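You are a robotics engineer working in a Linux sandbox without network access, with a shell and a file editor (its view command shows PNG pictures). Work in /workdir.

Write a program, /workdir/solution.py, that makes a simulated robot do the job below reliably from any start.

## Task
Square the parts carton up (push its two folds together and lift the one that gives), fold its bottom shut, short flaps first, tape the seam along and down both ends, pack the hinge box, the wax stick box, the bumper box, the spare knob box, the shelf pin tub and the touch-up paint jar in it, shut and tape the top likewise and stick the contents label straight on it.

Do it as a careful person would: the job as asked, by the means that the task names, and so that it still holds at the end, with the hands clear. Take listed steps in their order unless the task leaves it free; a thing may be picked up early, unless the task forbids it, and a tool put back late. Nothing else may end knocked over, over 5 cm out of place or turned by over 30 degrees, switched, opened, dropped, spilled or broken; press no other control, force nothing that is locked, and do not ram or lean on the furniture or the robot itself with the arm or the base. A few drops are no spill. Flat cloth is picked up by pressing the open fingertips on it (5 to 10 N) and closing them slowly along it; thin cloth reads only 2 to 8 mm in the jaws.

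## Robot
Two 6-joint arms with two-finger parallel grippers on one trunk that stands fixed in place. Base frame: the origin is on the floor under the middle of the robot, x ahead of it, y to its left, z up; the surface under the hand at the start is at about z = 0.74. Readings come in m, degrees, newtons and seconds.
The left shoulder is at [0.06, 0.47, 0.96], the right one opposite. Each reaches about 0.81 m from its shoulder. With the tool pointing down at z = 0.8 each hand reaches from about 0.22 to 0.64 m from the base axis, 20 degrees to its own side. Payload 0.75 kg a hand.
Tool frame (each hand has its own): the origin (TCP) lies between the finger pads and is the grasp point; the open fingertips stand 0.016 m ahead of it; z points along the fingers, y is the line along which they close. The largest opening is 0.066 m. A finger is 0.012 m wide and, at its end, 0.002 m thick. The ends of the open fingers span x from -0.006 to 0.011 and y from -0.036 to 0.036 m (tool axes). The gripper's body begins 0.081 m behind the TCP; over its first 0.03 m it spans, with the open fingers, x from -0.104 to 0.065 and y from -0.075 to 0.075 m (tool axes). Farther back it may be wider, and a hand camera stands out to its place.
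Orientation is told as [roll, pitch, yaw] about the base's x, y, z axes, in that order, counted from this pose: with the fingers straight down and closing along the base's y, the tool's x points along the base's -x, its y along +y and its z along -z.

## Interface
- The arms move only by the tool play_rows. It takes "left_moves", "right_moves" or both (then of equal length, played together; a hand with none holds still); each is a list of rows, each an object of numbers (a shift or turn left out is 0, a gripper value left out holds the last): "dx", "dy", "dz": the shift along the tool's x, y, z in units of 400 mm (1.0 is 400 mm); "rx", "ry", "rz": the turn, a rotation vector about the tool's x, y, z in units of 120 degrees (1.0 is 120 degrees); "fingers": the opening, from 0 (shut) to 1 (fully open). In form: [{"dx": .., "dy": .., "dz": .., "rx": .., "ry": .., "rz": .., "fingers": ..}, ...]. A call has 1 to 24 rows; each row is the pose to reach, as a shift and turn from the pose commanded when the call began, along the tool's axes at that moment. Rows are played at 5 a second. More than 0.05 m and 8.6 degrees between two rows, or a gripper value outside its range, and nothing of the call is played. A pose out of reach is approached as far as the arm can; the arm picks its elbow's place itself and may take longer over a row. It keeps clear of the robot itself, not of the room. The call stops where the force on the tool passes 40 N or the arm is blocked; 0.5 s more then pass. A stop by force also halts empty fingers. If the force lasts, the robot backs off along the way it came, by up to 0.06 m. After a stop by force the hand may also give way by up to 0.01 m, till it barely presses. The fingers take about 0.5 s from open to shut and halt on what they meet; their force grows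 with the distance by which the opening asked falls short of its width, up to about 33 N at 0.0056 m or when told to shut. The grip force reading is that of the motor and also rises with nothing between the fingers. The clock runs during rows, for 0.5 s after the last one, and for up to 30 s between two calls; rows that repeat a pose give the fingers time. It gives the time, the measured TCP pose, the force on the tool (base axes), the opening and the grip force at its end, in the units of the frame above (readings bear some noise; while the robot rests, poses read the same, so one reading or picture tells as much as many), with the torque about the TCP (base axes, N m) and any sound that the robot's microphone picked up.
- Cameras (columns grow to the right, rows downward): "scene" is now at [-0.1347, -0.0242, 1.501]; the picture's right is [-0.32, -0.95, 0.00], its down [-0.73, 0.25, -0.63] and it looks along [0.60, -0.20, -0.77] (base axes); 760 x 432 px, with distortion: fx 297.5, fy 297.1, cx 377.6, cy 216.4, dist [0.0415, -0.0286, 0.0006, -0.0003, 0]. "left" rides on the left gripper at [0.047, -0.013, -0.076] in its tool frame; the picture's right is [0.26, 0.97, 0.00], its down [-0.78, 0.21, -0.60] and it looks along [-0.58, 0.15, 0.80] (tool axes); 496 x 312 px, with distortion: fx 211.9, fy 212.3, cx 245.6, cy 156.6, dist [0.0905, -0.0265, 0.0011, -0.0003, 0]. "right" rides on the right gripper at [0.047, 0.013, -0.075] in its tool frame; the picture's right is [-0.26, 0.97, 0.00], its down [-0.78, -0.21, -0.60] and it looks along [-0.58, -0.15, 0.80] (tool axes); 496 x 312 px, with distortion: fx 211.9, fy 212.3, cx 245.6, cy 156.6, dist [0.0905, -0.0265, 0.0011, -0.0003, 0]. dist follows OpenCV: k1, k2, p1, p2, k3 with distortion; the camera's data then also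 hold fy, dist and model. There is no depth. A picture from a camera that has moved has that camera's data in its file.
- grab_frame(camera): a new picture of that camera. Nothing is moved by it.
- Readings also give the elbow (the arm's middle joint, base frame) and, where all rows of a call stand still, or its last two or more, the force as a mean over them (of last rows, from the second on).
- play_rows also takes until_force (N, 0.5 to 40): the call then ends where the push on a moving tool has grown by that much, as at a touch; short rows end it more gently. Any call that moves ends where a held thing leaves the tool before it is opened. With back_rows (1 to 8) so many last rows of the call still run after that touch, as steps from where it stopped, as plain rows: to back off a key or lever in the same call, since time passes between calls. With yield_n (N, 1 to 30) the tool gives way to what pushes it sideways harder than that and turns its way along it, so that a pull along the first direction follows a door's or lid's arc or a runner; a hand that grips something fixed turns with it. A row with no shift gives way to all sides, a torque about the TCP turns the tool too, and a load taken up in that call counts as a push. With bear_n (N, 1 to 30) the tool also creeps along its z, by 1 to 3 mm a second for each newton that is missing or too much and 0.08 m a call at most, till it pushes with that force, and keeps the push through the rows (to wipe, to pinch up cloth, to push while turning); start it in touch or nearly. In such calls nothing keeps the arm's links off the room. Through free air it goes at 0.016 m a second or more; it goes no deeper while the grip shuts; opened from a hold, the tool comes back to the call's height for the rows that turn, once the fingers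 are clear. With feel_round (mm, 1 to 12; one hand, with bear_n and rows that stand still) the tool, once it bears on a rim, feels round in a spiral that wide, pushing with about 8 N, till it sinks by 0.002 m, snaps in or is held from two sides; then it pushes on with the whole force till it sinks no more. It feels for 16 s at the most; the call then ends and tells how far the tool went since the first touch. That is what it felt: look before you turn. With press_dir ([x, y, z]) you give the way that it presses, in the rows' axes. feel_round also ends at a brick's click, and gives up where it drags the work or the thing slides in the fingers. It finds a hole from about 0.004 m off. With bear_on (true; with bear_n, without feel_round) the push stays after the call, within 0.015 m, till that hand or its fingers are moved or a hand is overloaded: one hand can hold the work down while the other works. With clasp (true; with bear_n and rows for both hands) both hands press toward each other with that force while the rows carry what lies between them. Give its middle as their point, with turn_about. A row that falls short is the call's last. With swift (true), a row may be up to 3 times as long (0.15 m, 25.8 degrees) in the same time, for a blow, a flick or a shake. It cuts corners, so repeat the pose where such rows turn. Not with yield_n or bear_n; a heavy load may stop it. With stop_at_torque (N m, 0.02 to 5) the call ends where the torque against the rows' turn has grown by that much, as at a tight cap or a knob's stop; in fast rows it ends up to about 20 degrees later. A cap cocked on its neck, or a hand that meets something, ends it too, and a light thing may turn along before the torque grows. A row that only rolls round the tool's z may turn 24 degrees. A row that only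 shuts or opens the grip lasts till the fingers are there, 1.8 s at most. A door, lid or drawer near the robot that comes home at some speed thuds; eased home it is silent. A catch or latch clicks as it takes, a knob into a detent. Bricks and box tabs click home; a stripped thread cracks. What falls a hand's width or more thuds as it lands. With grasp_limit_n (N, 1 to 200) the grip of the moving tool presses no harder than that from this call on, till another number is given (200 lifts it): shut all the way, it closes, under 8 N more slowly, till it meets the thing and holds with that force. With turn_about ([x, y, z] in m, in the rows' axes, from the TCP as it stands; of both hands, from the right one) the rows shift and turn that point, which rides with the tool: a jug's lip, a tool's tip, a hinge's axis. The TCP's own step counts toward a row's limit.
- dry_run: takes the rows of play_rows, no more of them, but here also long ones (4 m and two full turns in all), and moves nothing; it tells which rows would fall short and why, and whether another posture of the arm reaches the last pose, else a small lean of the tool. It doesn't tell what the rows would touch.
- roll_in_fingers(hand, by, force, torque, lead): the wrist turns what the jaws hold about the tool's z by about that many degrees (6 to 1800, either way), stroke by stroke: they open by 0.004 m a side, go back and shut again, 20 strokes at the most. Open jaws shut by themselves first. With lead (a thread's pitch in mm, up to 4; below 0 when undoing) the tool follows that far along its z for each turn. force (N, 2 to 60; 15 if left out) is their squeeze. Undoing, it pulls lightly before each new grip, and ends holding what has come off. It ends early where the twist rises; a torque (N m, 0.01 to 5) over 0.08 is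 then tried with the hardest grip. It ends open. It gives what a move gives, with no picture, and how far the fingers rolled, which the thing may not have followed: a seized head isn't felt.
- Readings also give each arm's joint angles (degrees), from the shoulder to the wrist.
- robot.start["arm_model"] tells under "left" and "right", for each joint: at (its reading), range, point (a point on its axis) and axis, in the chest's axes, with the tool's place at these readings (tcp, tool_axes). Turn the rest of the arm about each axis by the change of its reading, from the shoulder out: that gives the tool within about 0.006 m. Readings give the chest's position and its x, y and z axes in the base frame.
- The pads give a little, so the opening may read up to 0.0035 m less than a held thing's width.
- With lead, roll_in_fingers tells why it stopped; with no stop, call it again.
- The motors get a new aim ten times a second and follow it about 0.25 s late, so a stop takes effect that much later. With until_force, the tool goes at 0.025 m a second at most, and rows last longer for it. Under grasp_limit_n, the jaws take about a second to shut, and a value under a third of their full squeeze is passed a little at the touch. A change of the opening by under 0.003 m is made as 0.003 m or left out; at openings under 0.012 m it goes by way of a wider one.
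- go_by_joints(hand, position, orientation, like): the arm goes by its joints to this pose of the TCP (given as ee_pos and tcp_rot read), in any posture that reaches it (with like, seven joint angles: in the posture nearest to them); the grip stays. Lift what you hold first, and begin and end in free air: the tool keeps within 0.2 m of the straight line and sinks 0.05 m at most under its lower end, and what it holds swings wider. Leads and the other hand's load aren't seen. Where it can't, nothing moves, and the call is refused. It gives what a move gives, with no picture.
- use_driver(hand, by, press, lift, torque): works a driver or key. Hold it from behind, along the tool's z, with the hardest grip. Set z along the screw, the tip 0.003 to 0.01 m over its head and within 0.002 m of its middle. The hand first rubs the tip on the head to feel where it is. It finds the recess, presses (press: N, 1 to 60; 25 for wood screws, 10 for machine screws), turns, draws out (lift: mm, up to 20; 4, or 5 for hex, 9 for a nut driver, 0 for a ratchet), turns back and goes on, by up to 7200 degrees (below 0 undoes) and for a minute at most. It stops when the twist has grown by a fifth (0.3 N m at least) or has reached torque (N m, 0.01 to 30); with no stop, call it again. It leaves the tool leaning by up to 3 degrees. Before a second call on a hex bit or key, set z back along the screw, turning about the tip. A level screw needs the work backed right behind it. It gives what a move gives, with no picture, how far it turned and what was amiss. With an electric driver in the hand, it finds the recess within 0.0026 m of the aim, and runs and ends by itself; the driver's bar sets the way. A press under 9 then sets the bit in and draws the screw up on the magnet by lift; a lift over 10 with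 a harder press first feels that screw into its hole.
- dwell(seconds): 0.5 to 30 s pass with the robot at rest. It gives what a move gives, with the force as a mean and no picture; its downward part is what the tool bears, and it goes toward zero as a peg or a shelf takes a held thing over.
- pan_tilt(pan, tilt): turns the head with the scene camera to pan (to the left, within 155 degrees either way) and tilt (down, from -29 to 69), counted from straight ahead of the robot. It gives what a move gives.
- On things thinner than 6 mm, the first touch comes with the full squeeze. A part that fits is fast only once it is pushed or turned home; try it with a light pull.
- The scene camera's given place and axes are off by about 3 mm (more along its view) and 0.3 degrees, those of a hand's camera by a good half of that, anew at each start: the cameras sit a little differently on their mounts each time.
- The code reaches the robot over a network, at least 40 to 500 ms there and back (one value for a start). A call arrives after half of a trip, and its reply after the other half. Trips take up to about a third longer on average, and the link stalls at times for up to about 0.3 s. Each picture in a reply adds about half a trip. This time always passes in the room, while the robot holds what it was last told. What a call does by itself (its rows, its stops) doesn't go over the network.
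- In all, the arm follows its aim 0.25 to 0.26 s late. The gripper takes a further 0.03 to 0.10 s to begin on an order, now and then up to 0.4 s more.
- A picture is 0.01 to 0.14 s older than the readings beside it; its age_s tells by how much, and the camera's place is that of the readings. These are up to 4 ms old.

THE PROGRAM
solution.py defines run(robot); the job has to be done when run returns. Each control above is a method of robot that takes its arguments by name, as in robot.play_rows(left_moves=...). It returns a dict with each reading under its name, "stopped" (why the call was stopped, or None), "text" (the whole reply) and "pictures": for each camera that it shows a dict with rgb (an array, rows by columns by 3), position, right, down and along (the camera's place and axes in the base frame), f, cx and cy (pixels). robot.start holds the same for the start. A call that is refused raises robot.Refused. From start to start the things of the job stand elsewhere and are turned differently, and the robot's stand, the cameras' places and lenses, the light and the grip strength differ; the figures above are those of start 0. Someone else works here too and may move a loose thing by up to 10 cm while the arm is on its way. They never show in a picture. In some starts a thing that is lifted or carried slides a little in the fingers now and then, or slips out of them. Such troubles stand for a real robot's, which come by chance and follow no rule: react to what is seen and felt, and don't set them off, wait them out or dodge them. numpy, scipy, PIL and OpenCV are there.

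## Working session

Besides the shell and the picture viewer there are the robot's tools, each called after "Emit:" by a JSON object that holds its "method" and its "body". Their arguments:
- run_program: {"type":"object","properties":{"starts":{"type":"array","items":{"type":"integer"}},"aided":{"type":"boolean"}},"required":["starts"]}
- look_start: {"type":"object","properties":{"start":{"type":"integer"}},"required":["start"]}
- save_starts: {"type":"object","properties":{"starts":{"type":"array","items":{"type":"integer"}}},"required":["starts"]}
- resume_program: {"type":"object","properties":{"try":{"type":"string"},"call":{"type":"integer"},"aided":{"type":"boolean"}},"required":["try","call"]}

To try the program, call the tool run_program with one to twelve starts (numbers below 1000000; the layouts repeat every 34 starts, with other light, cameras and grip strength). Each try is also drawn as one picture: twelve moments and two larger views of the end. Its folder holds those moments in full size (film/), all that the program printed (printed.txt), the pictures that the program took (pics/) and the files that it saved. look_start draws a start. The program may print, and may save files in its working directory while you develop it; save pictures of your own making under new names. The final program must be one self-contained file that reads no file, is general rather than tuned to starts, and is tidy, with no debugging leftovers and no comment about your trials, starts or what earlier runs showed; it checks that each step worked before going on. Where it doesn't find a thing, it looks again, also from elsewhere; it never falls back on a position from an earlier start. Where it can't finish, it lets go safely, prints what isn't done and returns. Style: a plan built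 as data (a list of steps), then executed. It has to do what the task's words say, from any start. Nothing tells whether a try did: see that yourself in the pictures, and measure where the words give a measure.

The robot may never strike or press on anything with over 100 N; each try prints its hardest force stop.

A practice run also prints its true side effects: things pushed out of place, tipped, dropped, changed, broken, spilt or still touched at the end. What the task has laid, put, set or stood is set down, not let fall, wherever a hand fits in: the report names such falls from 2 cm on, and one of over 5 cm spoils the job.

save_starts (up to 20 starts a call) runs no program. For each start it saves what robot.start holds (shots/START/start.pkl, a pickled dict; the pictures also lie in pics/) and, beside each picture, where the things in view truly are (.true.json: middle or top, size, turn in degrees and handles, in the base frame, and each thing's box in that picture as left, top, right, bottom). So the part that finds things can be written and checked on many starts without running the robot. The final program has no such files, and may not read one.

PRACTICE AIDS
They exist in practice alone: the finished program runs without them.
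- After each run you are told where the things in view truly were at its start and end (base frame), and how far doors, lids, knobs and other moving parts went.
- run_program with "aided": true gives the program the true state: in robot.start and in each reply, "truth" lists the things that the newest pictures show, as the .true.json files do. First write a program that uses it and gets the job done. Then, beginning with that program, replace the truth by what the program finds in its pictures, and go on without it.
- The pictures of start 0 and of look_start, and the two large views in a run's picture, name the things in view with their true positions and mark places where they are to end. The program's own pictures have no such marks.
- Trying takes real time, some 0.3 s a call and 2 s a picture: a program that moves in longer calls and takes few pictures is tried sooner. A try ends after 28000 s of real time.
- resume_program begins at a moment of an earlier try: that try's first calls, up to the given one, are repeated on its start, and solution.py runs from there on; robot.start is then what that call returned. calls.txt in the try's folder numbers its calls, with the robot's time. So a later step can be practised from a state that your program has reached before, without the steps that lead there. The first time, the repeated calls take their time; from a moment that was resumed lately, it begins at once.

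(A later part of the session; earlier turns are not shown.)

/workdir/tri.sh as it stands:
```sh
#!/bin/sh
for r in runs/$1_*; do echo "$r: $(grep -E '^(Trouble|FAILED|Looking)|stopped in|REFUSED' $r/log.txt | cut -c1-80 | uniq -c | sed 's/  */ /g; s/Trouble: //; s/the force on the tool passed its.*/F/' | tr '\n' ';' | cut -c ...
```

View /tmp/a.png

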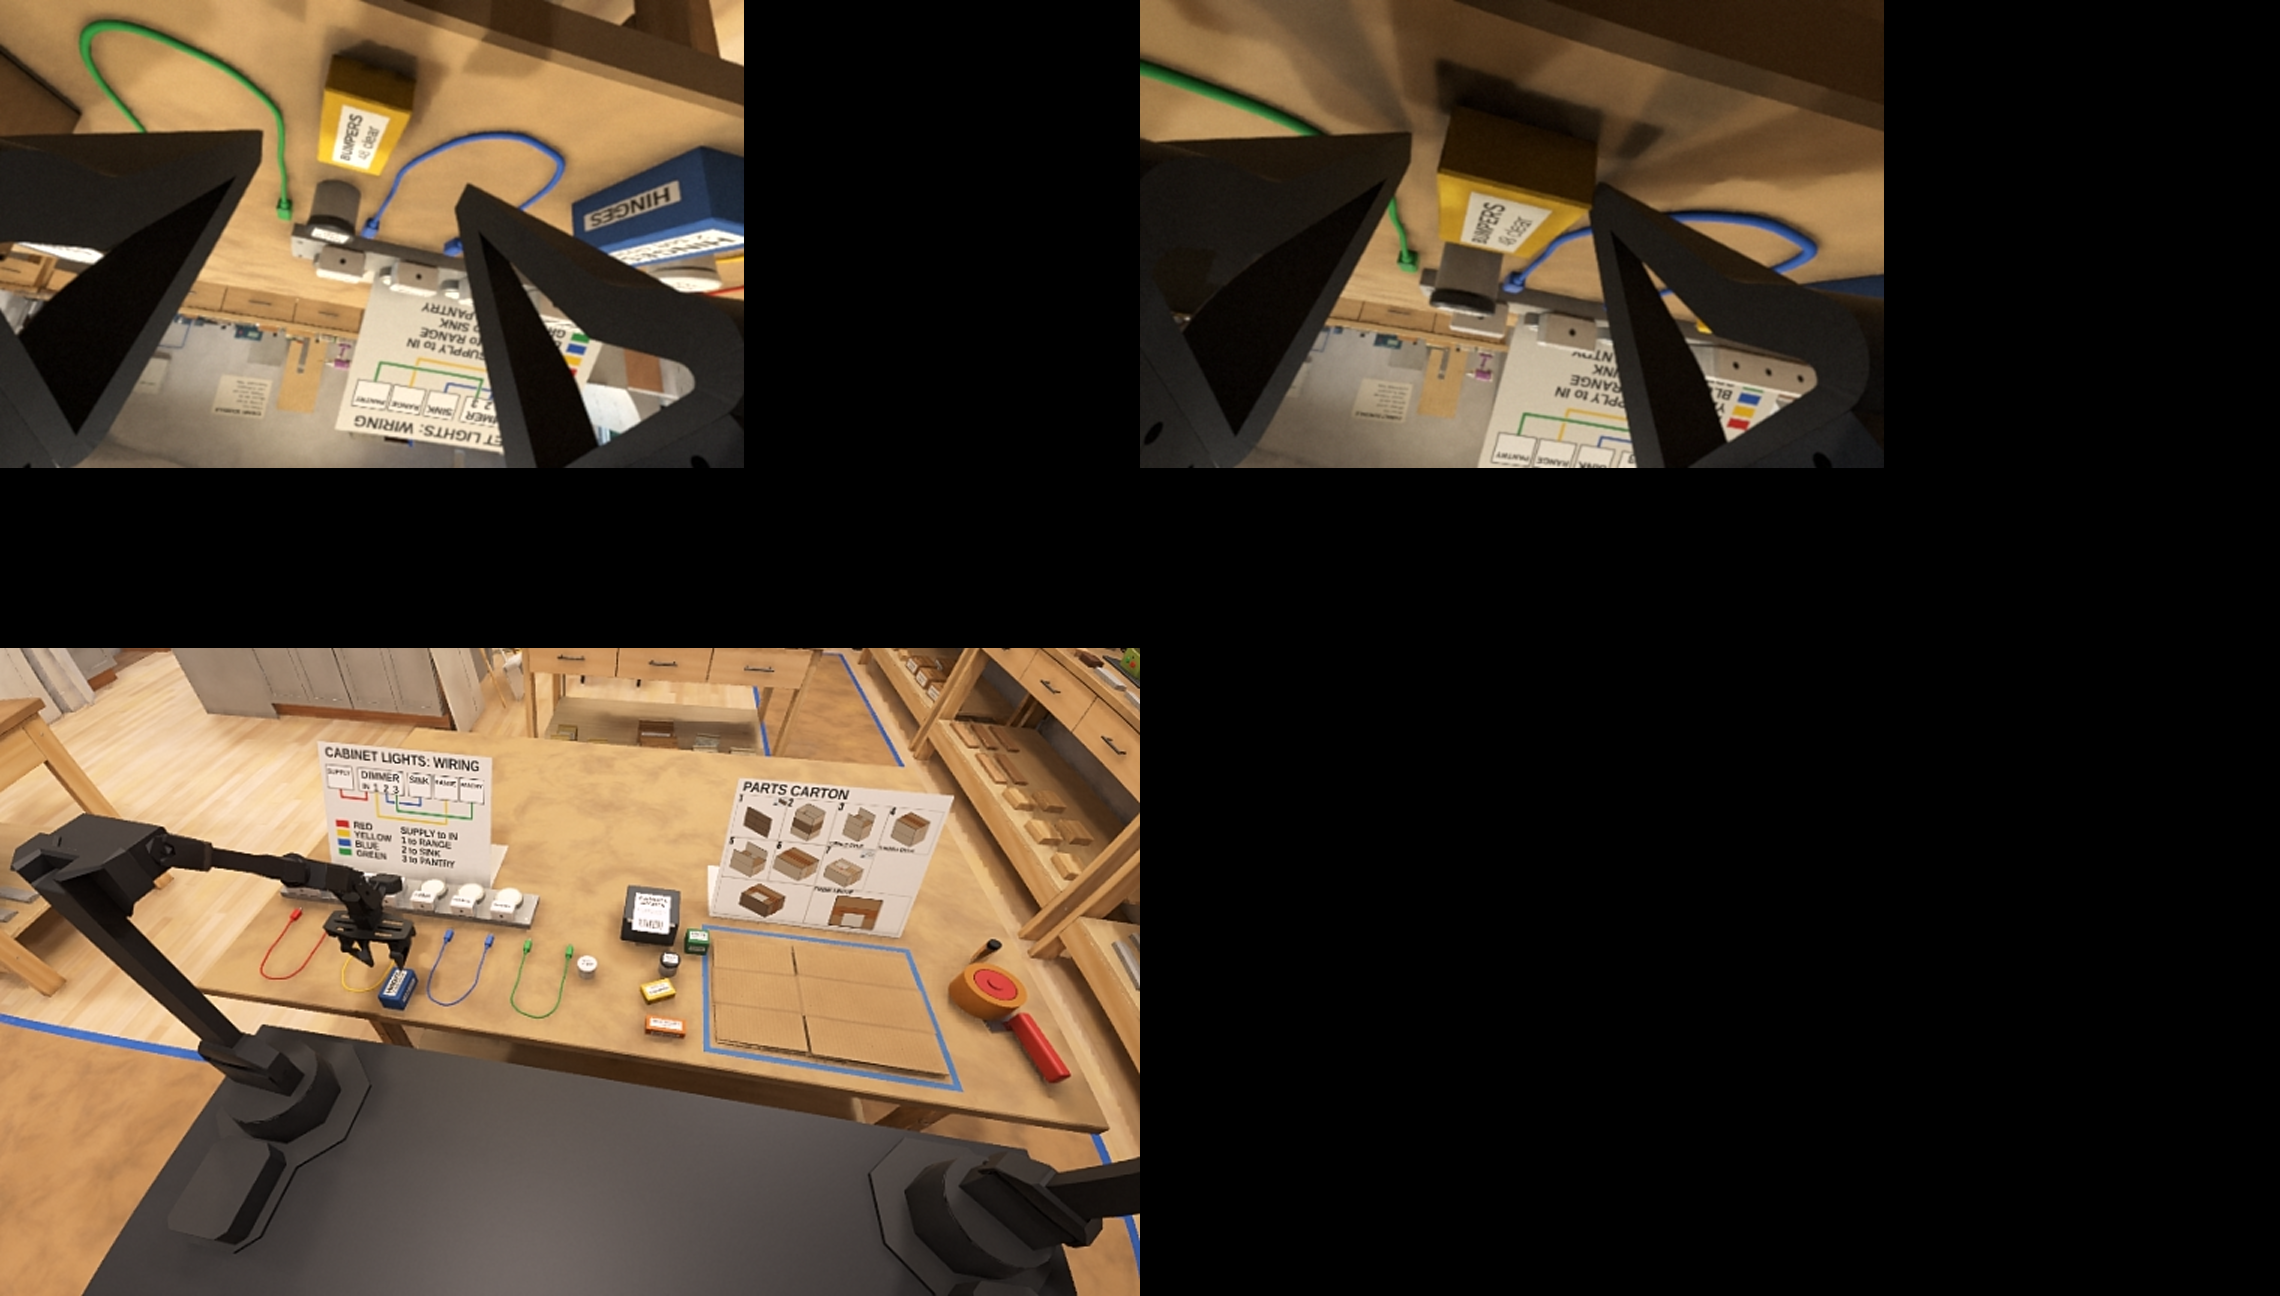

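Emit:
{"method": "run_program", "body": {"starts": [109,116,117,118,119,120,121,136,137,138,139,140], "aided": true}}

```text
start 109: the program ran to its end; ended at 1940 s after 855 calls; force stops 0; side effects: none; picture: runs/093_start109/film.png
truly, at the start (base frame, m): hinge box middle [0.346, 0.117, 0.76], turned -99.0 degrees; parts carton inside top [0.476, -0.187, 0.828], turned -102.0 degrees; wax stick box middle [0.365, 0.006, 0.751], turned -98.0 degrees; bumper box middle [0.516, 0.2, 0.75], turned 85.0 degrees; spare knob box middle [0.429, 0.208, 0.76], turned 62.0 degrees; shelf pin tub middle [0.509, 0.083, 0.757], turned -179.0 degrees; touch-up paint jar middle [0.46, 0.001, 0.761], turned -169.0 degrees; contents label middle [0.601, 0.053, 0.815], turned -88.0 degrees; parts carton front bottom flap middle [0.427, -0.177, 0.742], turned to 0.0 degrees (shut 90.0, open 0.0); parts carton left bottom flap middle [0.438, -0.143, 0.749], turned to 0.0 degrees (shut 90.0, open 0.0); parts carton back bottom flap middle [0.392, -0.343, 0.752], turned to 0.0 degrees (shut 90.0, open 0.0); parts carton right bottom flap middle [0.389, -0.378, 0.745], turned to -0.0 degrees (shut 90.0, open 0.0); parts carton left wall middle [0.526, -0.162, 0.749], turned to 2.0 degrees (shut 90.0, open 0.0); parts carton back wall middle [0.484, -0.362, 0.752], turned to 178.0 degrees (shut 90.0, open 0.0); green light lead middle [0.396, 0.32, 0.743]; green plug middle [0.506, 0.272, 0.747], turned -90.0 degrees
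truly, at the end (base frame, m): parts carton middle [0.471, -0.085, 0.792], turned -64.0 degrees; contents label middle [0.434, -0.106, 0.845], turned -154.0 degrees; red tape gun middle [0.512, -0.586, 0.769], turned -4.0 degrees
truly, parts that move: parts carton front bottom flap turns from 90 (shut) to 0 (open) degrees: 0 at the start, 0 to 90.3 on the way, 90 at the end; parts carton left bottom flap turns from 90 (shut) to 0 (open) degrees: 0 at the start, 0 to 139.1 on the way, 89.7 at the end; parts carton back bottom flap turns from 90 (shut) to 0 (open) degrees: 0 at the start, 0 to 90.3 on the way, 90 at the end; parts carton right bottom flap turns from 90 (shut) to 0 (open) degrees: -0 at the start, -0 to 139.1 on the way, 89.7 at the end; parts carton left wall turns from 90 (shut) to 0 (open) degrees: 2 at the start, 2 to 135 on the way, 89.7 at the end; parts carton back wall turns from 90 (shut) to 0 (open) degrees: 178 at the start, 45 to 178 on the way, 90.3 at the end; parts carton left top flap turns from 90 (shut) to 0 (open) degrees: 0 at the start, 0 to 139.1 on the way, 90 at the end; parts carton front top flap turns from 90 (shut) to 0 (open) degrees: 0 at the start, -1 to 90.3 on the way, 90.3 at the end

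start 116: the program ran to its end; ended at 1671 s after 855 calls; force stops 0; side effects: none; picture: runs/093_start116/film.png
truly, at the start (base frame, m): parts carton middle [0.436, -0.301, 0.742], turned -95.0 degrees; hinge box middle [0.417, 0.049, 0.76], turned -104.0 degrees; parts carton inside top [0.391, -0.297, 0.828], turned -95.0 degrees; wax stick box middle [0.515, -0.062, 0.751], turned 160.0 degrees; bumper box middle [0.374, 0.136, 0.75], turned -6.0 degrees; spare knob box middle [0.42, -0.045, 0.76], turned -89.0 degrees; shelf pin tub middle [0.336, 0.02, 0.757], turned -44.0 degrees; touch-up paint jar middle [0.506, 0.038, 0.761], turned -109.0 degrees; contents label middle [0.588, 0.047, 0.815], turned -94.0 degrees; parts carton left bottom flap middle [0.349, -0.258, 0.749], turned to 0.0 degrees (shut 90.0, open 0.0); green light lead middle [0.396, 0.22, 0.743]; parts carton front bottom flap middle [0.342, -0.293, 0.742], turned to 0.0 degrees (shut 90.0, open 0.0); green plug middle [0.506, 0.172, 0.747], turned -90.0 degrees; parts carton left wall middle [0.439, -0.266, 0.749], turned to 2.0 degrees (shut 90.0, open 0.0); label feeder middle [0.614, 0.045, 0.777], turned -94.0 degrees; parts carton left top flap middle [0.528, -0.273, 0.749], turned to 0.0 degrees (shut 90.0, open 0.0)
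truly, at the end (base frame, m): parts carton middle [0.501, -0.066, 0.792], turned -62.0 degrees; hinge box middle [0.391, -0.129, 0.765], turned 122.0 degrees; parts carton inside top [0.424, -0.106, 0.748], turned -62.0 degrees; wax stick box middle [0.392, -0.039, 0.758], turned 119.0 degrees; bumper box middle [0.461, -0.188, 0.757], turned -62.0 degrees; spare knob box middle [0.391, -0.127, 0.805], turned 118.0 degrees; shelf pin tub middle [0.48, -0.123, 0.764], turned -64.0 degrees; touch-up paint jar middle [0.455, -0.074, 0.766], turned -170.0 degrees; contents label middle [0.588, 0.047, 0.815], turned -94.0 degrees; blue light lead middle [0.396, 0.405, 0.743]; blue plug middle [0.506, 0.357, 0.747], turned -90.0 degrees; green light lead middle [0.396, 0.22, 0.743]; green plug middle [0.506, 0.268, 0.747], turned -90.0 degrees
truly, parts that move: parts carton left bottom flap turns from 90 (shut) to 0 (open) degrees: 0 at the start, 0 to 139.1 on the way, 89.7 at the end; parts carton front bottom flap turns from 90 (shut) to 0 (open) degrees: 0 at the start, 0 to 90.3 on the way, 90 at the end; parts carton left wall turns from 90 (shut) to 0 (open) degrees: 2 at the start, 2 to 135 on the way, 89.4 at the end; parts carton left top flap turns from 90 (shut) to 0 (open) degrees: 0 at the start, 0 to 139.2 on the way, 84 at the end; parts carton back bottom flap turns from 90 (shut) to 0 (open) degrees: 0 at the start, 0 to 90.3 on the way, 90 at the end; parts carton back wall turns from 90 (shut) to 0 (open) degrees: 178 at the start, 45 to 178 on the way, 90.6 at the end; parts carton front top flap turns from 90 (shut) to 0 (open) degrees: 0 at the start, -1.6 to 18.1 on the way, 4.7 at the end; parts carton back top flap turns from 90 (shut) to 0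 (open) degrees: 0 at the start, 0 to 13 on the way, 1.3 at the end
FAILED fold the top shut, short flaps first

start 117: the program ran to its end; ended at 1625 s after 823 calls; force stops 0; side effects: none; picture: runs/093_start117/film.png
truly, at the start (base frame, m): parts carton middle [0.47, -0.16, 0.742], turned -90.0 degrees; hinge box middle [0.379, 0.114, 0.76], turned 133.0 degrees; parts carton inside top [0.425, -0.16, 0.828], turned -90.0 degrees; wax stick box middle [0.493, -0.005, 0.751], turned 171.0 degrees; bumper box middle [0.37, 0.013, 0.75], turned 65.0 degrees; spare knob box middle [0.463, 0.06, 0.76], turned 94.0 degrees; shelf pin tub middle [0.425, 0.228, 0.757], turned -176.0 degrees; touch-up paint jar middle [0.581, 0.202, 0.761], turned 87.0 degrees; contents label middle [0.59, 0.105, 0.815], turned -90.0 degrees; parts carton left bottom flap middle [0.38, -0.125, 0.749], turned to 0.0 degrees (shut 90.0, open 0.0); parts carton front bottom flap middle [0.376, -0.16, 0.742], turned to 0.0 degrees (shut 90.0, open 0.0); green light lead middle [0.396, 0.32, 0.743]; green plug middle [0.506, 0.272, 0.747], turned -90.0 degrees; parts carton left wall middle [0.47, -0.125, 0.749], turned to 2.0 degrees (shut 90.0, open 0.0); label feeder middle [0.616, 0.105, 0.777], turned -90.0 degrees; parts carton back bottom flap middle [0.376, -0.33, 0.752], turned to 0.0 degrees (shut 90.0, open 0.0)
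truly, at the end (base frame, m): parts carton middle [0.469, -0.085, 0.792], turned -64.0 degrees; contents label middle [0.432, -0.104, 0.845], turned -154.0 degrees; red tape gun middle [0.493, -0.585, 0.769], turned 10.0 degrees
truly, parts that move: parts carton left bottom flap turns from 90 (shut) to 0 (open) degrees: 0 at the start, 0 to 139 on the way, 89.7 at the end; parts carton front bottom flap turns from 90 (shut) to 0 (open) degrees: 0 at the start, 0 to 90.3 on the way, 90 at the end; parts carton left wall turns from 90 (shut) to 0 (open) degrees: 2 at the start, 2 to 135 on the way, 89.8 at the end; parts carton back bottom flap turns from 90 (shut) to 0 (open) degrees: 0 at the start, 0 to 90.3 on the way, 90 at the end; parts carton left top flap turns from 90 (shut) to 0 (open) degrees: 0 at the start, 0 to 139.1 on the way, 90 at the end; parts carton front top flap turns from 90 (shut) to 0 (open) degrees: 0 at the start, -0.9 to 90.3 on the way, 90.3 at the end; parts carton back wall turns from 90 (shut) to 0 (open) degrees: 178 at the start, 45 to 178 on the way, 90.2 at the end; parts carton back top flap turns from 90 (shut) to 0 (open) degrees: 0 at the start, -0.5 to 90.3 on the way, 89.8 at the end

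start 118: the program ran to its end; ended at 1616 s after 864 calls; force stops 0; side effects: none; picture: runs/093_start118/film.png
truly, at the start (base frame, m): parts carton middle [0.457, -0.281, 0.742], turned -77.0 degrees; hinge box middle [0.361, 0.038, 0.76], turned -163.0 degrees; parts carton inside top [0.413, -0.291, 0.828], turned -77.0 degrees; wax stick box middle [0.367, -0.052, 0.751], turned 31.0 degrees; bumper box middle [0.598, 0.129, 0.75], turned 101.0 degrees; spare knob box middle [0.467, -0.089, 0.76], turned 107.0 degrees; shelf pin tub middle [0.449, 0.09, 0.757], turned 166.0 degrees; touch-up paint jar middle [0.472, 0.001, 0.761], turned 154.0 degrees; contents label middle [0.563, 0.01, 0.815], turned -89.0 degrees; parts carton left wall middle [0.449, -0.247, 0.749], turned to 2.0 degrees (shut 90.0, open 0.0); parts carton front bottom flap middle [0.365, -0.301, 0.742], turned to 0.0 degrees (shut 90.0, open 0.0); parts carton left bottom flap middle [0.361, -0.266, 0.749], turned to 0.0 degrees (shut 90.0, open 0.0); parts carton back wall middle [0.493, -0.447, 0.752], turned to 178.0 degrees (shut 90.0, open 0.0); parts carton back bottom flap middle [0.402, -0.467, 0.752], turned to 0.0 degrees (shut 90.0, open 0.0); green light lead middle [0.396, 0.22, 0.743]; parts carton front top flap middle [0.548, -0.261, 0.742], turned to 0.0 degrees (shut 90.0, open 0.0)
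truly, at the end (base frame, m): parts carton middle [0.483, -0.086, 0.792], turned -64.0 degrees; contents label middle [0.445, -0.105, 0.845], turned -154.0 degrees; red tape gun middle [0.491, -0.673, 0.769], turned 17.0 degrees
truly, parts that move: parts carton left wall turns from 90 (shut) to 0 (open) degrees: 2 at the start, 2 to 135 on the way, 89.7 at the end; parts carton front bottom flap turns from 90 (shut) to 0 (open) degrees: 0 at the start, 0 to 90.3 on the way, 90 at the end; parts carton left bottom flap turns from 90 (shut) to 0 (open) degrees: 0 at the start, 0 to 138.9 on the way, 89.7 at the end; parts carton back wall turns from 90 (shut) to 0 (open) degrees: 178 at the start, 45 to 178 on the way, 90.3 at the end; parts carton back bottom flap turns from 90 (shut) to 0 (open) degrees: 0 at the start, 0 to 90.3 on the way, 90 at the end; parts carton front top flap turns from 90 (shut) to 0 (open) degrees: 0 at the start, -0.5 to 90.3 on the way, 90.3 at the end; parts carton left top flap turns from 90 (shut) to 0 (open) degrees: 0 at the start, 0 to 138.9 on the way, 90 at the end; parts carton right bottom flap turns from 90 (shut) to 0 (open) degrees: -0 at the start, -0 to 139.7 on the way, 89.7 at the end

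start 119: the program ran to its end; ended at 1702 s after 887 calls; force stops 0; side effects: none; picture: runs/093_start119/film.png
truly, at the start (base frame, m): hinge box middle [0.33, -0.02, 0.76], turned -93.0 degrees; parts carton inside top [0.466, -0.269, 0.828], turned -112.0 degrees; wax stick box middle [0.446, -0.047, 0.751], turned 76.0 degrees; bumper box middle [0.403, 0.096, 0.75], turned -109.0 degrees; spare knob box middle [0.486, 0.122, 0.76], turned 6.0 degrees; shelf pin tub middle [0.591, -0.104, 0.757], turned -70.0 degrees; touch-up paint jar middle [0.512, 0.004, 0.761], turned 174.0 degrees; contents label middle [0.597, 0.027, 0.815], turned -79.0 degrees; parts carton left bottom flap middle [0.437, -0.22, 0.749], turned to 0.0 degrees (shut 90.0, open 0.0); parts carton front bottom flap middle [0.42, -0.251, 0.742], turned to 0.0 degrees (shut 90.0, open 0.0); green light lead middle [0.396, 0.22, 0.743]; green plug middle [0.506, 0.172, 0.747], turned -90.0 degrees; parts carton back bottom flap middle [0.356, -0.408, 0.752], turned to 0.0 degrees (shut 90.0, open 0.0); parts carton left wall middle [0.52, -0.254, 0.749], turned to 2.0 degrees (shut 90.0, open 0.0); label feeder middle [0.623, 0.032, 0.777], turned -79.0 degrees; parts carton right bottom flap middle [0.346, -0.442, 0.745], turned to -0.0 degrees (shut 90.0, open 0.0)
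truly, at the end (base frame, m): parts carton middle [0.472, -0.085, 0.792], turned -64.0 degrees; contents label middle [0.434, -0.104, 0.845], turned -154.0 degrees; red tape gun middle [0.483, -0.685, 0.769], turned -9.0 degrees
truly, parts that move: parts carton left bottom flap turns from 90 (shut) to 0 (open) degrees: 0 at the start, 0 to 139.4 on the way, 89.7 at the end; parts carton front bottom flap turns from 90 (shut) to 0 (open) degrees: 0 at the start, 0 to 90.3 on the way, 90 at the end; parts carton back bottom flap turns from 90 (shut) to 0 (open) degrees: 0 at the start, 0 to 90.3 on the way, 90 at the end; parts carton left wall turns from 90 (shut) to 0 (open) degrees: 2 at the start, 2 to 135 on the way, 89.7 at the end; parts carton right bottom flap turns from 90 (shut) to 0 (open) degrees: -0 at the start, -0 to 139.4 on the way, 89.7 at the end; parts carton left top flap turns from 90 (shut) to 0 (open) degrees: 0 at the start, 0 to 138.8 on the way, 90 at the end; parts carton back wall turns from 90 (shut) to 0 (open) degrees: 178 at the start, 45 to 178 on the way, 90.3 at the end; parts carton back top flap turns from 90 (shut) to 0 (open) degrees: 0 at the start, -0.2 to 90.3 on the way, 89.8 at the end

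start 120: the program ran to its end; ended at 1849 s after 983 calls; force stops 0; side effects: none; picture: runs/093_start120/film.png
truly, at the start (base frame, m): parts carton middle [0.367, -0.346, 0.742], turned -85.0 degrees; hinge box middle [0.312, -0.042, 0.76], turned -103.0 degrees; parts carton inside top [0.322, -0.35, 0.828], turned -85.0 degrees; wax stick box middle [0.285, -0.137, 0.751], turned -31.0 degrees; bumper box middle [0.46, -0.042, 0.75], turned -130.0 degrees; spare knob box middle [0.375, -0.169, 0.76], turned -50.0 degrees; shelf pin tub middle [0.545, -0.011, 0.757], turned -178.0 degrees; touch-up paint jar middle [0.467, -0.151, 0.761], turned -72.0 degrees; contents label middle [0.568, -0.141, 0.815], turned -99.0 degrees; parts carton left bottom flap middle [0.274, -0.32, 0.749], turned to 0.0 degrees (shut 90.0, open 0.0); parts carton left wall middle [0.364, -0.311, 0.749], turned to 2.0 degrees (shut 90.0, open 0.0); parts carton front bottom flap middle [0.273, -0.355, 0.742], turned to 0.0 degrees (shut 90.0, open 0.0); green light lead middle [0.346, 0.12, 0.743]; green plug middle [0.456, 0.072, 0.747], turned -90.0 degrees; parts carton left top flap middle [0.453, -0.302, 0.749], turned to 0.0 degrees (shut 90.0, open 0.0); parts carton front top flap middle [0.46, -0.337, 0.742], turned to 0.0 degrees (shut 90.0, open 0.0)
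truly, at the end (base frame, m): parts carton middle [0.446, -0.176, 0.792], turned -67.0 degrees; contents label middle [0.411, -0.196, 0.845], turned -157.0 degrees
truly, parts that move: parts carton left bottom flap turns from 90 (shut) to 0 (open) degrees: 0 at the start, 0 to 139 on the way, 89.7 at the end; parts carton left wall turns from 90 (shut) to 0 (open) degrees: 2 at the start, 2 to 135 on the way, 89.6 at the end; parts carton front bottom flap turns from 90 (shut) to 0 (open) degrees: 0 at the start, 0 to 90.3 on the way, 90 at the end; parts carton left top flap turns from 90 (shut) to 0 (open) degrees: 0 at the start, 0 to 138.8 on the way, 90 at the end; parts carton front top flap turns from 90 (shut) to 0 (open) degrees: 0 at the start, -1.4 to 90.3 on the way, 90.3 at the end; parts carton back bottom flap turns from 90 (shut) to 0 (open) degrees: 0 at the start, 0 to 90.3 on the way, 90 at the end; parts carton back wall turns from 90 (shut) to 0 (open) degrees: 178 at the start, 45 to 178 on the way, 90.4 at the end; parts carton back top flap turns from 90 (shut) to 0 (open) degrees: 0 at the start, 0 to 90.3 on the way, 89.7 at the end

start 121: the program ran to its end; ended at 507 s after 296 calls; force stops 1, the hardest at 40 N; side effects: none; picture: runs/093_start121/film.png
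truly, at the start (base frame, m): parts carton middle [0.409, -0.161, 0.742], turned -89.0 degrees; hinge box middle [0.349, 0.135, 0.76], turned 8.0 degrees; parts carton inside top [0.364, -0.162, 0.828], turned -89.0 degrees; wax stick box middle [0.392, 0.019, 0.751], turned 49.0 degrees; bumper box middle [0.605, 0.265, 0.75], turned -19.0 degrees; spare knob box middle [0.433, 0.163, 0.76], turned -79.0 degrees; shelf pin tub middle [0.525, 0.179, 0.757], turned 83.0 degrees; touch-up paint jar middle [0.486, 0.052, 0.761], turned -14.0 degrees; contents label middle [0.599, 0.057, 0.815], turned -80.0 degrees; green light lead middle [0.396, 0.32, 0.743]; parts carton left bottom flap middle [0.319, -0.127, 0.749], turned to 0.0 degrees (shut 90.0, open 0.0); parts carton left wall middle [0.408, -0.126, 0.749], turned to 2.0 degrees (shut 90.0, open 0.0); green plug middle [0.506, 0.272, 0.747], turned -90.0 degrees; parts carton front bottom flap middle [0.315, -0.162, 0.742], turned to 0.0 degrees (shut 90.0, open 0.0); parts carton left top flap middle [0.498, -0.125, 0.749], turned to 0.0 degrees (shut 90.0, open 0.0); green plug middle [0.506, 0.368, 0.747], turned -90.0 degrees
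truly, at the end (base frame, m): touch-up paint jar middle [0.434, 0.408, 0.761], turned -14.0 degrees; contents label middle [0.599, 0.057, 0.815], turned -80.0 degrees
truly, parts that move: parts carton left bottom flap turns from 90 (shut) to 0 (open) degrees: 0 at the start, 0 to 0 on the way, 0 at the end; parts carton left wall turns from 90 (shut) to 0 (open) degrees: 2 at the start, 2 to 82.2 on the way, 15.6 at the end; parts carton front bottom flap turns from 90 (shut) to 0 (open) degrees: 0 at the start, 0 to 0.4 on the way, 0.4 at the end; parts carton left top flap turns from 90 (shut) to 0 (open) degrees: 0 at the start, -0.8 to 0 on the way, -0.8 at the end; parts carton front top flap turns from 90 (shut) to 0 (open) degrees: 0 at the start, 0 to 1.1 on the way, 1.1 at the end; parts carton back bottom flap turns from 90 (shut) to 0 (open) degrees: 0 at the start, 0 to 0 on the way, 0 at the end; parts carton back wall turns from 90 (shut) to 0 (open) degrees: 178 at the start, 97.8 to 178 on the way, 164.4 at the end; parts carton back top flap turns from 90 (shut) to 0 (open) degrees: 0 at the start, -0.1 to 0.1 on the way, 0.1 at the end
FAILED square the carton up

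start 136: the program ran to its end; ended at 1641 s after 851 calls; force stops 0; side effects: none; picture: runs/093_start136/film.png
truly, at the start (base frame, m): parts carton middle [0.47, -0.26, 0.742], turned -90.0 degrees; hinge box middle [0.308, 0.049, 0.76], turned 97.0 degrees; parts carton inside top [0.425, -0.26, 0.828], turned -90.0 degrees; wax stick box middle [0.345, -0.045, 0.751], turned -89.0 degrees; bumper box middle [0.424, 0.112, 0.75], turned 159.0 degrees; spare knob box middle [0.42, -0.045, 0.76], turned -89.0 degrees; shelf pin tub middle [0.502, 0.003, 0.757], turned 146.0 degrees; touch-up paint jar middle [0.414, 0.019, 0.761], turned -159.0 degrees; contents label middle [0.59, 0.005, 0.815], turned -90.0 degrees; parts carton front bottom flap middle [0.376, -0.26, 0.742], turned to 0.0 degrees (shut 90.0, open 0.0); parts carton left bottom flap middle [0.38, -0.225, 0.749], turned to 0.0 degrees (shut 90.0, open 0.0); parts carton left wall middle [0.47, -0.225, 0.749], turned to 2.0 degrees (shut 90.0, open 0.0); parts carton back bottom flap middle [0.376, -0.43, 0.752], turned to 0.0 degrees (shut 90.0, open 0.0); parts carton back wall middle [0.47, -0.43, 0.752], turned to 178.0 degrees (shut 90.0, open 0.0); parts carton left top flap middle [0.56, -0.225, 0.749], turned to 0.0 degrees (shut 90.0, open 0.0); parts carton front top flap middle [0.564, -0.26, 0.742], turned to 0.0 degrees (shut 90.0, open 0.0)
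truly, at the end (base frame, m): parts carton middle [0.482, -0.101, 0.792], turned -64.0 degrees; contents label middle [0.442, -0.12, 0.845], turned -155.0 degrees; red tape gun middle [0.493, -0.685, 0.769], turned 10.0 degrees
truly, parts that move: parts carton front bottom flap turns from 90 (shut) to 0 (open) degrees: 0 at the start, 0 to 90.3 on the way, 90 at the end; parts carton left bottom flap turns from 90 (shut) to 0 (open) degrees: 0 at the start, 0 to 139.4 on the way, 89.7 at the end; parts carton left wall turns from 90 (shut) to 0 (open) degrees: 2 at the start, 2 to 135 on the way, 89.7 at the end; parts carton back bottom flap turns from 90 (shut) to 0 (open) degrees: 0 at the start, 0 to 90.3 on the way, 90 at the end; parts carton back wall turns from 90 (shut) to 0 (open) degrees: 178 at the start, 45 to 178 on the way, 90.3 at the end; parts carton left top flap turns from 90 (shut) to 0 (open) degrees: 0 at the start, 0 to 139.2 on the way, 90 at the end; parts carton front top flap turns from 90 (shut) to 0 (open) degrees: 0 at the start, -1.2 to 90.3 on the way, 90.3 at the end; parts carton back top flap turns from 90 (shut) to 0 (open) degrees: 0 at the start, 0 to 90.3 on the way, 89.8 at the end

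start 137: the program ran to its end; ended at 1865 s after 946 calls; force stops 0; side effects: none; picture: runs/093_start137/film.png
truly, at the start (base frame, m): parts carton middle [0.466, -0.309, 0.742], turned -62.0 degrees; hinge box middle [0.331, 0.101, 0.76], turned -93.0 degrees; parts carton inside top [0.427, -0.329, 0.828], turned -62.0 degrees; wax stick box middle [0.362, -0.093, 0.751], turned -116.0 degrees; bumper box middle [0.477, 0.041, 0.75], turned -142.0 degrees; spare knob box middle [0.464, -0.087, 0.76], turned 4.0 degrees; shelf pin tub middle [0.549, -0.093, 0.757], turned -83.0 degrees; touch-up paint jar middle [0.561, -0.023, 0.761], turned -80.0 degrees; contents label middle [0.592, 0.083, 0.815], turned -89.0 degrees; blue plug middle [0.506, 0.453, 0.747], turned -90.0 degrees; blue light lead middle [0.396, 0.405, 0.743]; parts carton left bottom flap middle [0.37, -0.32, 0.749], turned to 0.0 degrees (shut 90.0, open 0.0); parts carton front bottom flap middle [0.383, -0.353, 0.742], turned to 0.0 degrees (shut 90.0, open 0.0); parts carton left wall middle [0.449, -0.277, 0.749], turned to 2.0 degrees (shut 90.0, open 0.0); blue plug middle [0.506, 0.357, 0.747], turned -90.0 degrees; parts carton left top flap middle [0.529, -0.235, 0.749], turned to 0.0 degrees (shut 90.0, open 0.0)
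truly, at the end (base frame, m): parts carton middle [0.481, -0.102, 0.792], turned -65.0 degrees; contents label middle [0.446, -0.121, 0.845], turned -155.0 degrees; red tape gun middle [0.466, -0.697, 0.769], turned 5.0 degrees
truly, parts that move: parts carton left bottom flap turns from 90 (shut) to 0 (open) degrees: 0 at the start, 0 to 139.1 on the way, 89.7 at the end; parts carton front bottom flap turns from 90 (shut) to 0 (open) degrees: 0 at the start, 0 to 90.3 on the way, 90 at the end; parts carton left wall turns from 90 (shut) to 0 (open) degrees: 2 at the start, 2 to 135 on the way, 89.7 at the end; parts carton left top flap turns from 90 (shut) to 0 (open) degrees: 0 at the start, 0 to 139 on the way, 90 at the end; parts carton back bottom flap turns from 90 (shut) to 0 (open) degrees: 0 at the start, 0 to 90.3 on the way, 90 at the end; parts carton front top flap turns from 90 (shut) to 0 (open) degrees: 0 at the start, -1.1 to 90.3 on the way, 90.3 at the end; parts carton back wall turns from 90 (shut) to 0 (open) degrees: 178 at the start, 45 to 178 on the way, 90.3 at the end; parts carton right bottom flap turns from 90 (shut) to 0 (open) degrees: -0 at the start, -0 to 139.8 on the way, 89.7 at the end

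start 138: the program ran to its end; ended at 1777 s after 924 calls; force stops 0; side effects: none; picture: runs/093_start138/film.png
truly, at the start (base frame, m): hinge box middle [0.29, 0.003, 0.76], turned 63.0 degrees; parts carton inside top [0.349, -0.364, 0.828], turned -68.0 degrees; wax stick box middle [0.263, -0.143, 0.751], turned -90.0 degrees; bumper box middle [0.389, 0.055, 0.75], turned -90.0 degrees; spare knob box middle [0.537, -0.136, 0.76], turned -159.0 degrees; shelf pin tub middle [0.356, -0.123, 0.757], turned -175.0 degrees; touch-up paint jar middle [0.435, -0.099, 0.761], turned 123.0 degrees; contents label middle [0.551, 0.021, 0.815], turned -109.0 degrees; parts carton front bottom flap middle [0.303, -0.383, 0.742], turned to 0.0 degrees (shut 90.0, open 0.0); parts carton left bottom flap middle [0.293, -0.349, 0.749], turned to 0.0 degrees (shut 90.0, open 0.0); blue plug middle [0.456, 0.403, 0.747], turned -90.0 degrees; parts carton back bottom flap middle [0.367, -0.54, 0.752], turned to 0.0 degrees (shut 90.0, open 0.0); parts carton left wall middle [0.377, -0.315, 0.749], turned to 2.0 degrees (shut 90.0, open 0.0); parts carton back wall middle [0.454, -0.504, 0.752], turned to 178.0 degrees (shut 90.0, open 0.0); blue light lead middle [0.346, 0.355, 0.743]; parts carton left top flap middle [0.46, -0.281, 0.749], turned to 0.0 degrees (shut 90.0, open 0.0)
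truly, at the end (base frame, m): parts carton middle [0.483, -0.086, 0.792], turned -64.0 degrees; contents label middle [0.446, -0.103, 0.845], turned -155.0 degrees; red tape gun middle [0.495, -0.725, 0.769], turned 8.0 degrees
truly, parts that move: parts carton front bottom flap turns from 90 (shut) to 0 (open) degrees: 0 at the start, 0 to 90.3 on the way, 90 at the end; parts carton left bottom flap turns from 90 (shut) to 0 (open) degrees: 0 at the start, 0 to 138.8 on the way, 89.7 at the end; parts carton back bottom flap turns from 90 (shut) to 0 (open) degrees: 0 at the start, 0 to 90.3 on the way, 90 at the end; parts carton left wall turns from 90 (shut) to 0 (open) degrees: 2 at the start, 2 to 135 on the way, 89.6 at the end; parts carton back wall turns from 90 (shut) to 0 (open) degrees: 178 at the start, 45 to 178 on the way, 90.4 at the end; parts carton left top flap turns from 90 (shut) to 0 (open) degrees: 0 at the start, 0 to 138.8 on the way, 90 at the end; parts carton front top flap turns from 90 (shut) to 0 (open) degrees: 0 at the start, -0.9 to 90.3 on the way, 90.3 at the end; parts carton back top flap turns from 90 (shut) to 0 (open) degrees: 0 at the start, 0 to 90.3 on the way, 89.8 at the end

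start 139: the program ran to its end; ended at 1489 s after 726 calls; force stops 0; side effects: none; picture: runs/093_start139/film.png
truly, at the start (base frame, m): parts carton middle [0.449, -0.255, 0.742], turned -81.0 degrees; hinge box middle [0.359, 0.121, 0.76], turned 151.0 degrees; parts carton inside top [0.405, -0.262, 0.828], turned -81.0 degrees; wax stick box middle [0.354, -0.054, 0.751], turned -25.0 degrees; bumper box middle [0.462, 0.157, 0.75], turned 173.0 degrees; spare knob box middle [0.498, 0.023, 0.76], turned 178.0 degrees; shelf pin tub middle [0.567, 0.223, 0.757], turned -2.0 degrees; touch-up paint jar middle [0.418, 0.033, 0.761], turned 138.0 degrees; contents label middle [0.576, 0.072, 0.815], turned -94.0 degrees; parts carton left bottom flap middle [0.354, -0.234, 0.749], turned to 0.0 degrees (shut 90.0, open 0.0); parts carton front bottom flap middle [0.356, -0.269, 0.742], turned to 0.0 degrees (shut 90.0, open 0.0); parts carton left wall middle [0.443, -0.22, 0.749], turned to 2.0 degrees (shut 90.0, open 0.0); parts carton back bottom flap middle [0.382, -0.437, 0.752], turned to 0.0 degrees (shut 90.0, open 0.0); parts carton back wall middle [0.475, -0.423, 0.752], turned to 178.0 degrees (shut 90.0, open 0.0); parts carton left top flap middle [0.532, -0.206, 0.749], turned to 0.0 degrees (shut 90.0, open 0.0); parts carton front top flap middle [0.541, -0.24, 0.742], turned to 0.0 degrees (shut 90.0, open 0.0)
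truly, at the end (base frame, m): spare knob box middle [0.429, 0.551, 0.76], turned 180.0 degrees; green light lead middle [0.396, 0.27, 0.743]; green plug middle [0.506, 0.318, 0.747], turned -90.0 degrees; green plug middle [0.506, 0.222, 0.747], turned -90.0 degrees
truly, parts that move: parts carton left bottom flap turns from 90 (shut) to 0 (open) degrees: 0 at the start, 0 to 139.4 on the way, 87.8 at the end; parts carton front bottom flap turns from 90 (shut) to 0 (open) degrees: 0 at the start, 0 to 83 on the way, 46.5 at the end; parts carton left wall turns from 90 (shut) to 0 (open) degrees: 2 at the start, 2 to 135 on the way, 89.1 at the end; parts carton back bottom flap turns from 90 (shut) to 0 (open) degrees: 0 at the start, 0 to 86.3 on the way, 48.8 at the end; parts carton back wall turns from 90 (shut) to 0 (open) degrees: 178 at the start, 45 to 178 on the way, 90.7 at the end; parts carton left top flap turns from 90 (shut) to 0 (open) degrees: 0 at the start, 0 to 0 on the way, 0 at the end; parts carton front top flap turns from 90 (shut) to 0 (open) degrees: 0 at the start, 0 to 0.5 on the way, 0.5 at the end; parts carton right bottom flap turns from 90 (shut) to 0 (open) degrees: -0 at the start, -0 to 139.6 on the way, 87.7 at the end
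FAILED tape the bottom

start 140: the program ran to its end; ended at 1667 s after 893 calls; force stops 0; side effects: none; picture: runs/093_start140/film.png
truly, at the start (base frame, m): hinge box middle [0.373, 0.029, 0.76], turned -73.0 degrees; parts carton inside top [0.425, -0.31, 0.828], turned -90.0 degrees; wax stick box middle [0.345, -0.095, 0.751], turned -89.0 degrees; bumper box middle [0.428, -0.076, 0.75], turned 118.0 degrees; spare knob box middle [0.573, -0.153, 0.76], turned -88.0 degrees; shelf pin tub middle [0.459, 0.076, 0.757], turned 95.0 degrees; touch-up paint jar middle [0.495, -0.095, 0.761], turned -90.0 degrees; contents label middle [0.59, -0.045, 0.815], turned -90.0 degrees; parts carton left bottom flap middle [0.38, -0.275, 0.749], turned to 0.0 degrees (shut 90.0, open 0.0); parts carton front bottom flap middle [0.376, -0.31, 0.742], turned to 0.0 degrees (shut 90.0, open 0.0); parts carton left wall middle [0.47, -0.275, 0.749], turned to 2.0 degrees (shut 90.0, open 0.0); parts carton back bottom flap middle [0.376, -0.48, 0.752], turned to 0.0 degrees (shut 90.0, open 0.0); blue plug middle [0.506, 0.403, 0.747], turned -90.0 degrees; parts carton back wall middle [0.47, -0.48, 0.752], turned to 178.0 degrees (shut 90.0, open 0.0); parts carton left top flap middle [0.56, -0.275, 0.749], turned to 0.0 degrees (shut 90.0, open 0.0); blue light lead middle [0.396, 0.355, 0.743]
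truly, at the end (base frame, m): parts carton middle [0.469, -0.1, 0.792], turned -64.0 degrees; contents label middle [0.435, -0.119, 0.845], turned -154.0 degrees; red tape gun middle [0.494, -0.738, 0.769], turned 10.0 degrees
truly, parts that move: parts carton left bottom flap turns from 90 (shut) to 0 (open) degrees: 0 at the start, 0 to 138.8 on the way, 89.7 at the end; parts carton front bottom flap turns from 90 (shut) to 0 (open) degrees: 0 at the start, 0 to 90.3 on the way, 90 at the end; parts carton left wall turns from 90 (shut) to 0 (open) degrees: 2 at the start, 2 to 135 on the way, 89.7 at the end; parts carton back bottom flap turns from 90 (shut) to 0 (open) degrees: 0 at the start, 0 to 90.3 on the way, 90 at the end; parts carton back wall turns from 90 (shut) to 0 (open) degrees: 178 at the start, 45 to 178 on the way, 90.3 at the end; parts carton left top flap turns from 90 (shut) to 0 (open) degrees: 0 at the start, 0 to 139 on the way, 90 at the end; parts carton back top flap turns from 90 (shut) to 0 (open) degrees: 0 at the start, 0 to 90.3 on the way, 89.8 at the end; parts carton right bottom flap turns from 90 (shut) to 0 (open) degrees: -0 at the start, -0 to 139.2 on the way, 89.7 at the end
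```

```bash
cd /workdir; ./tri.sh 093 | head -80; wc -l src/*.py
```

```text
runs/093_start109: 
runs/093_start116:  1 the long flaps jam; 1 >> 709 ['stopped in row 7 (left hand): the arm was blocked (hand on something; 1 the long flaps jam; 1 >> 776 ['stopped in row 7 (left hand): the arm was blocked (hand on something; 1 the long flaps jam; 1 >> 842 ['stopped in row 7 (left hand): the arm was blocked (hand on something; 1 the long flaps jam; 1 FAILED 20;
runs/093_start117: 
runs/093_start118: 
runs/093_start119: 
runs/093_start120:  1 >> REFUSED 132 go_by_joints it found no way there; nothing moved [-25. -2. ; 1 cannot find the flat carton; 1 the right arm's joints cannot follow to [ 0.322 -0.2 0.821]; 1 >> REFUSED 949 go_by_joints it found no way there; nothing moved [52. 48. 0.;
runs/093_start121:  1 >> 222 ['stopped in row 5 (left hand): F; 5 cannot find the flat carton; 1 FAILED 8;
runs/093_start136:  1 >> 82 ['stopped in row 5 (left hand): the held thing left the tool; the comma; 1 something slipped out of the left hand; 1 >> REFUSED 497 go_by_joints it found no way there; nothing moved [ 49. -5. ;
runs/093_start137:  1 the fingers missed the spare knob box;
runs/093_start138:  1 >> REFUSED 186 go_by_joints it found no way there; nothing moved [ 32. 14. ; 1 >> 554 ['stopped in row 5 (left hand): the held thing left the tool; the comm; 1 something slipped out of the left hand;
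runs/093_start139:  1 >> 350 ['stopped in row 15 (right hand): the held thing left the tool; the co; 1 something slipped out of the right hand; 4 cannot find the tape gun; 1 the tape gun is not back in its place; 1 FAILED 11;
runs/093_start140: 
    10 src/calib.py
   169 src/cam.py
   109 src/carton.py
   444 src/core.py
    88 src/dev.py
   100 src/dev2.py
   265 src/finding.py
   140 src/old_skills.py
    90 src/plan.py
   850 src/skills.py
    72 src/steps0.py
    51 src/steps1.py
   126 src/things.py
   169 src/vision.py
   212 src/ways.py
   261 src/world.py
  3156 total
```

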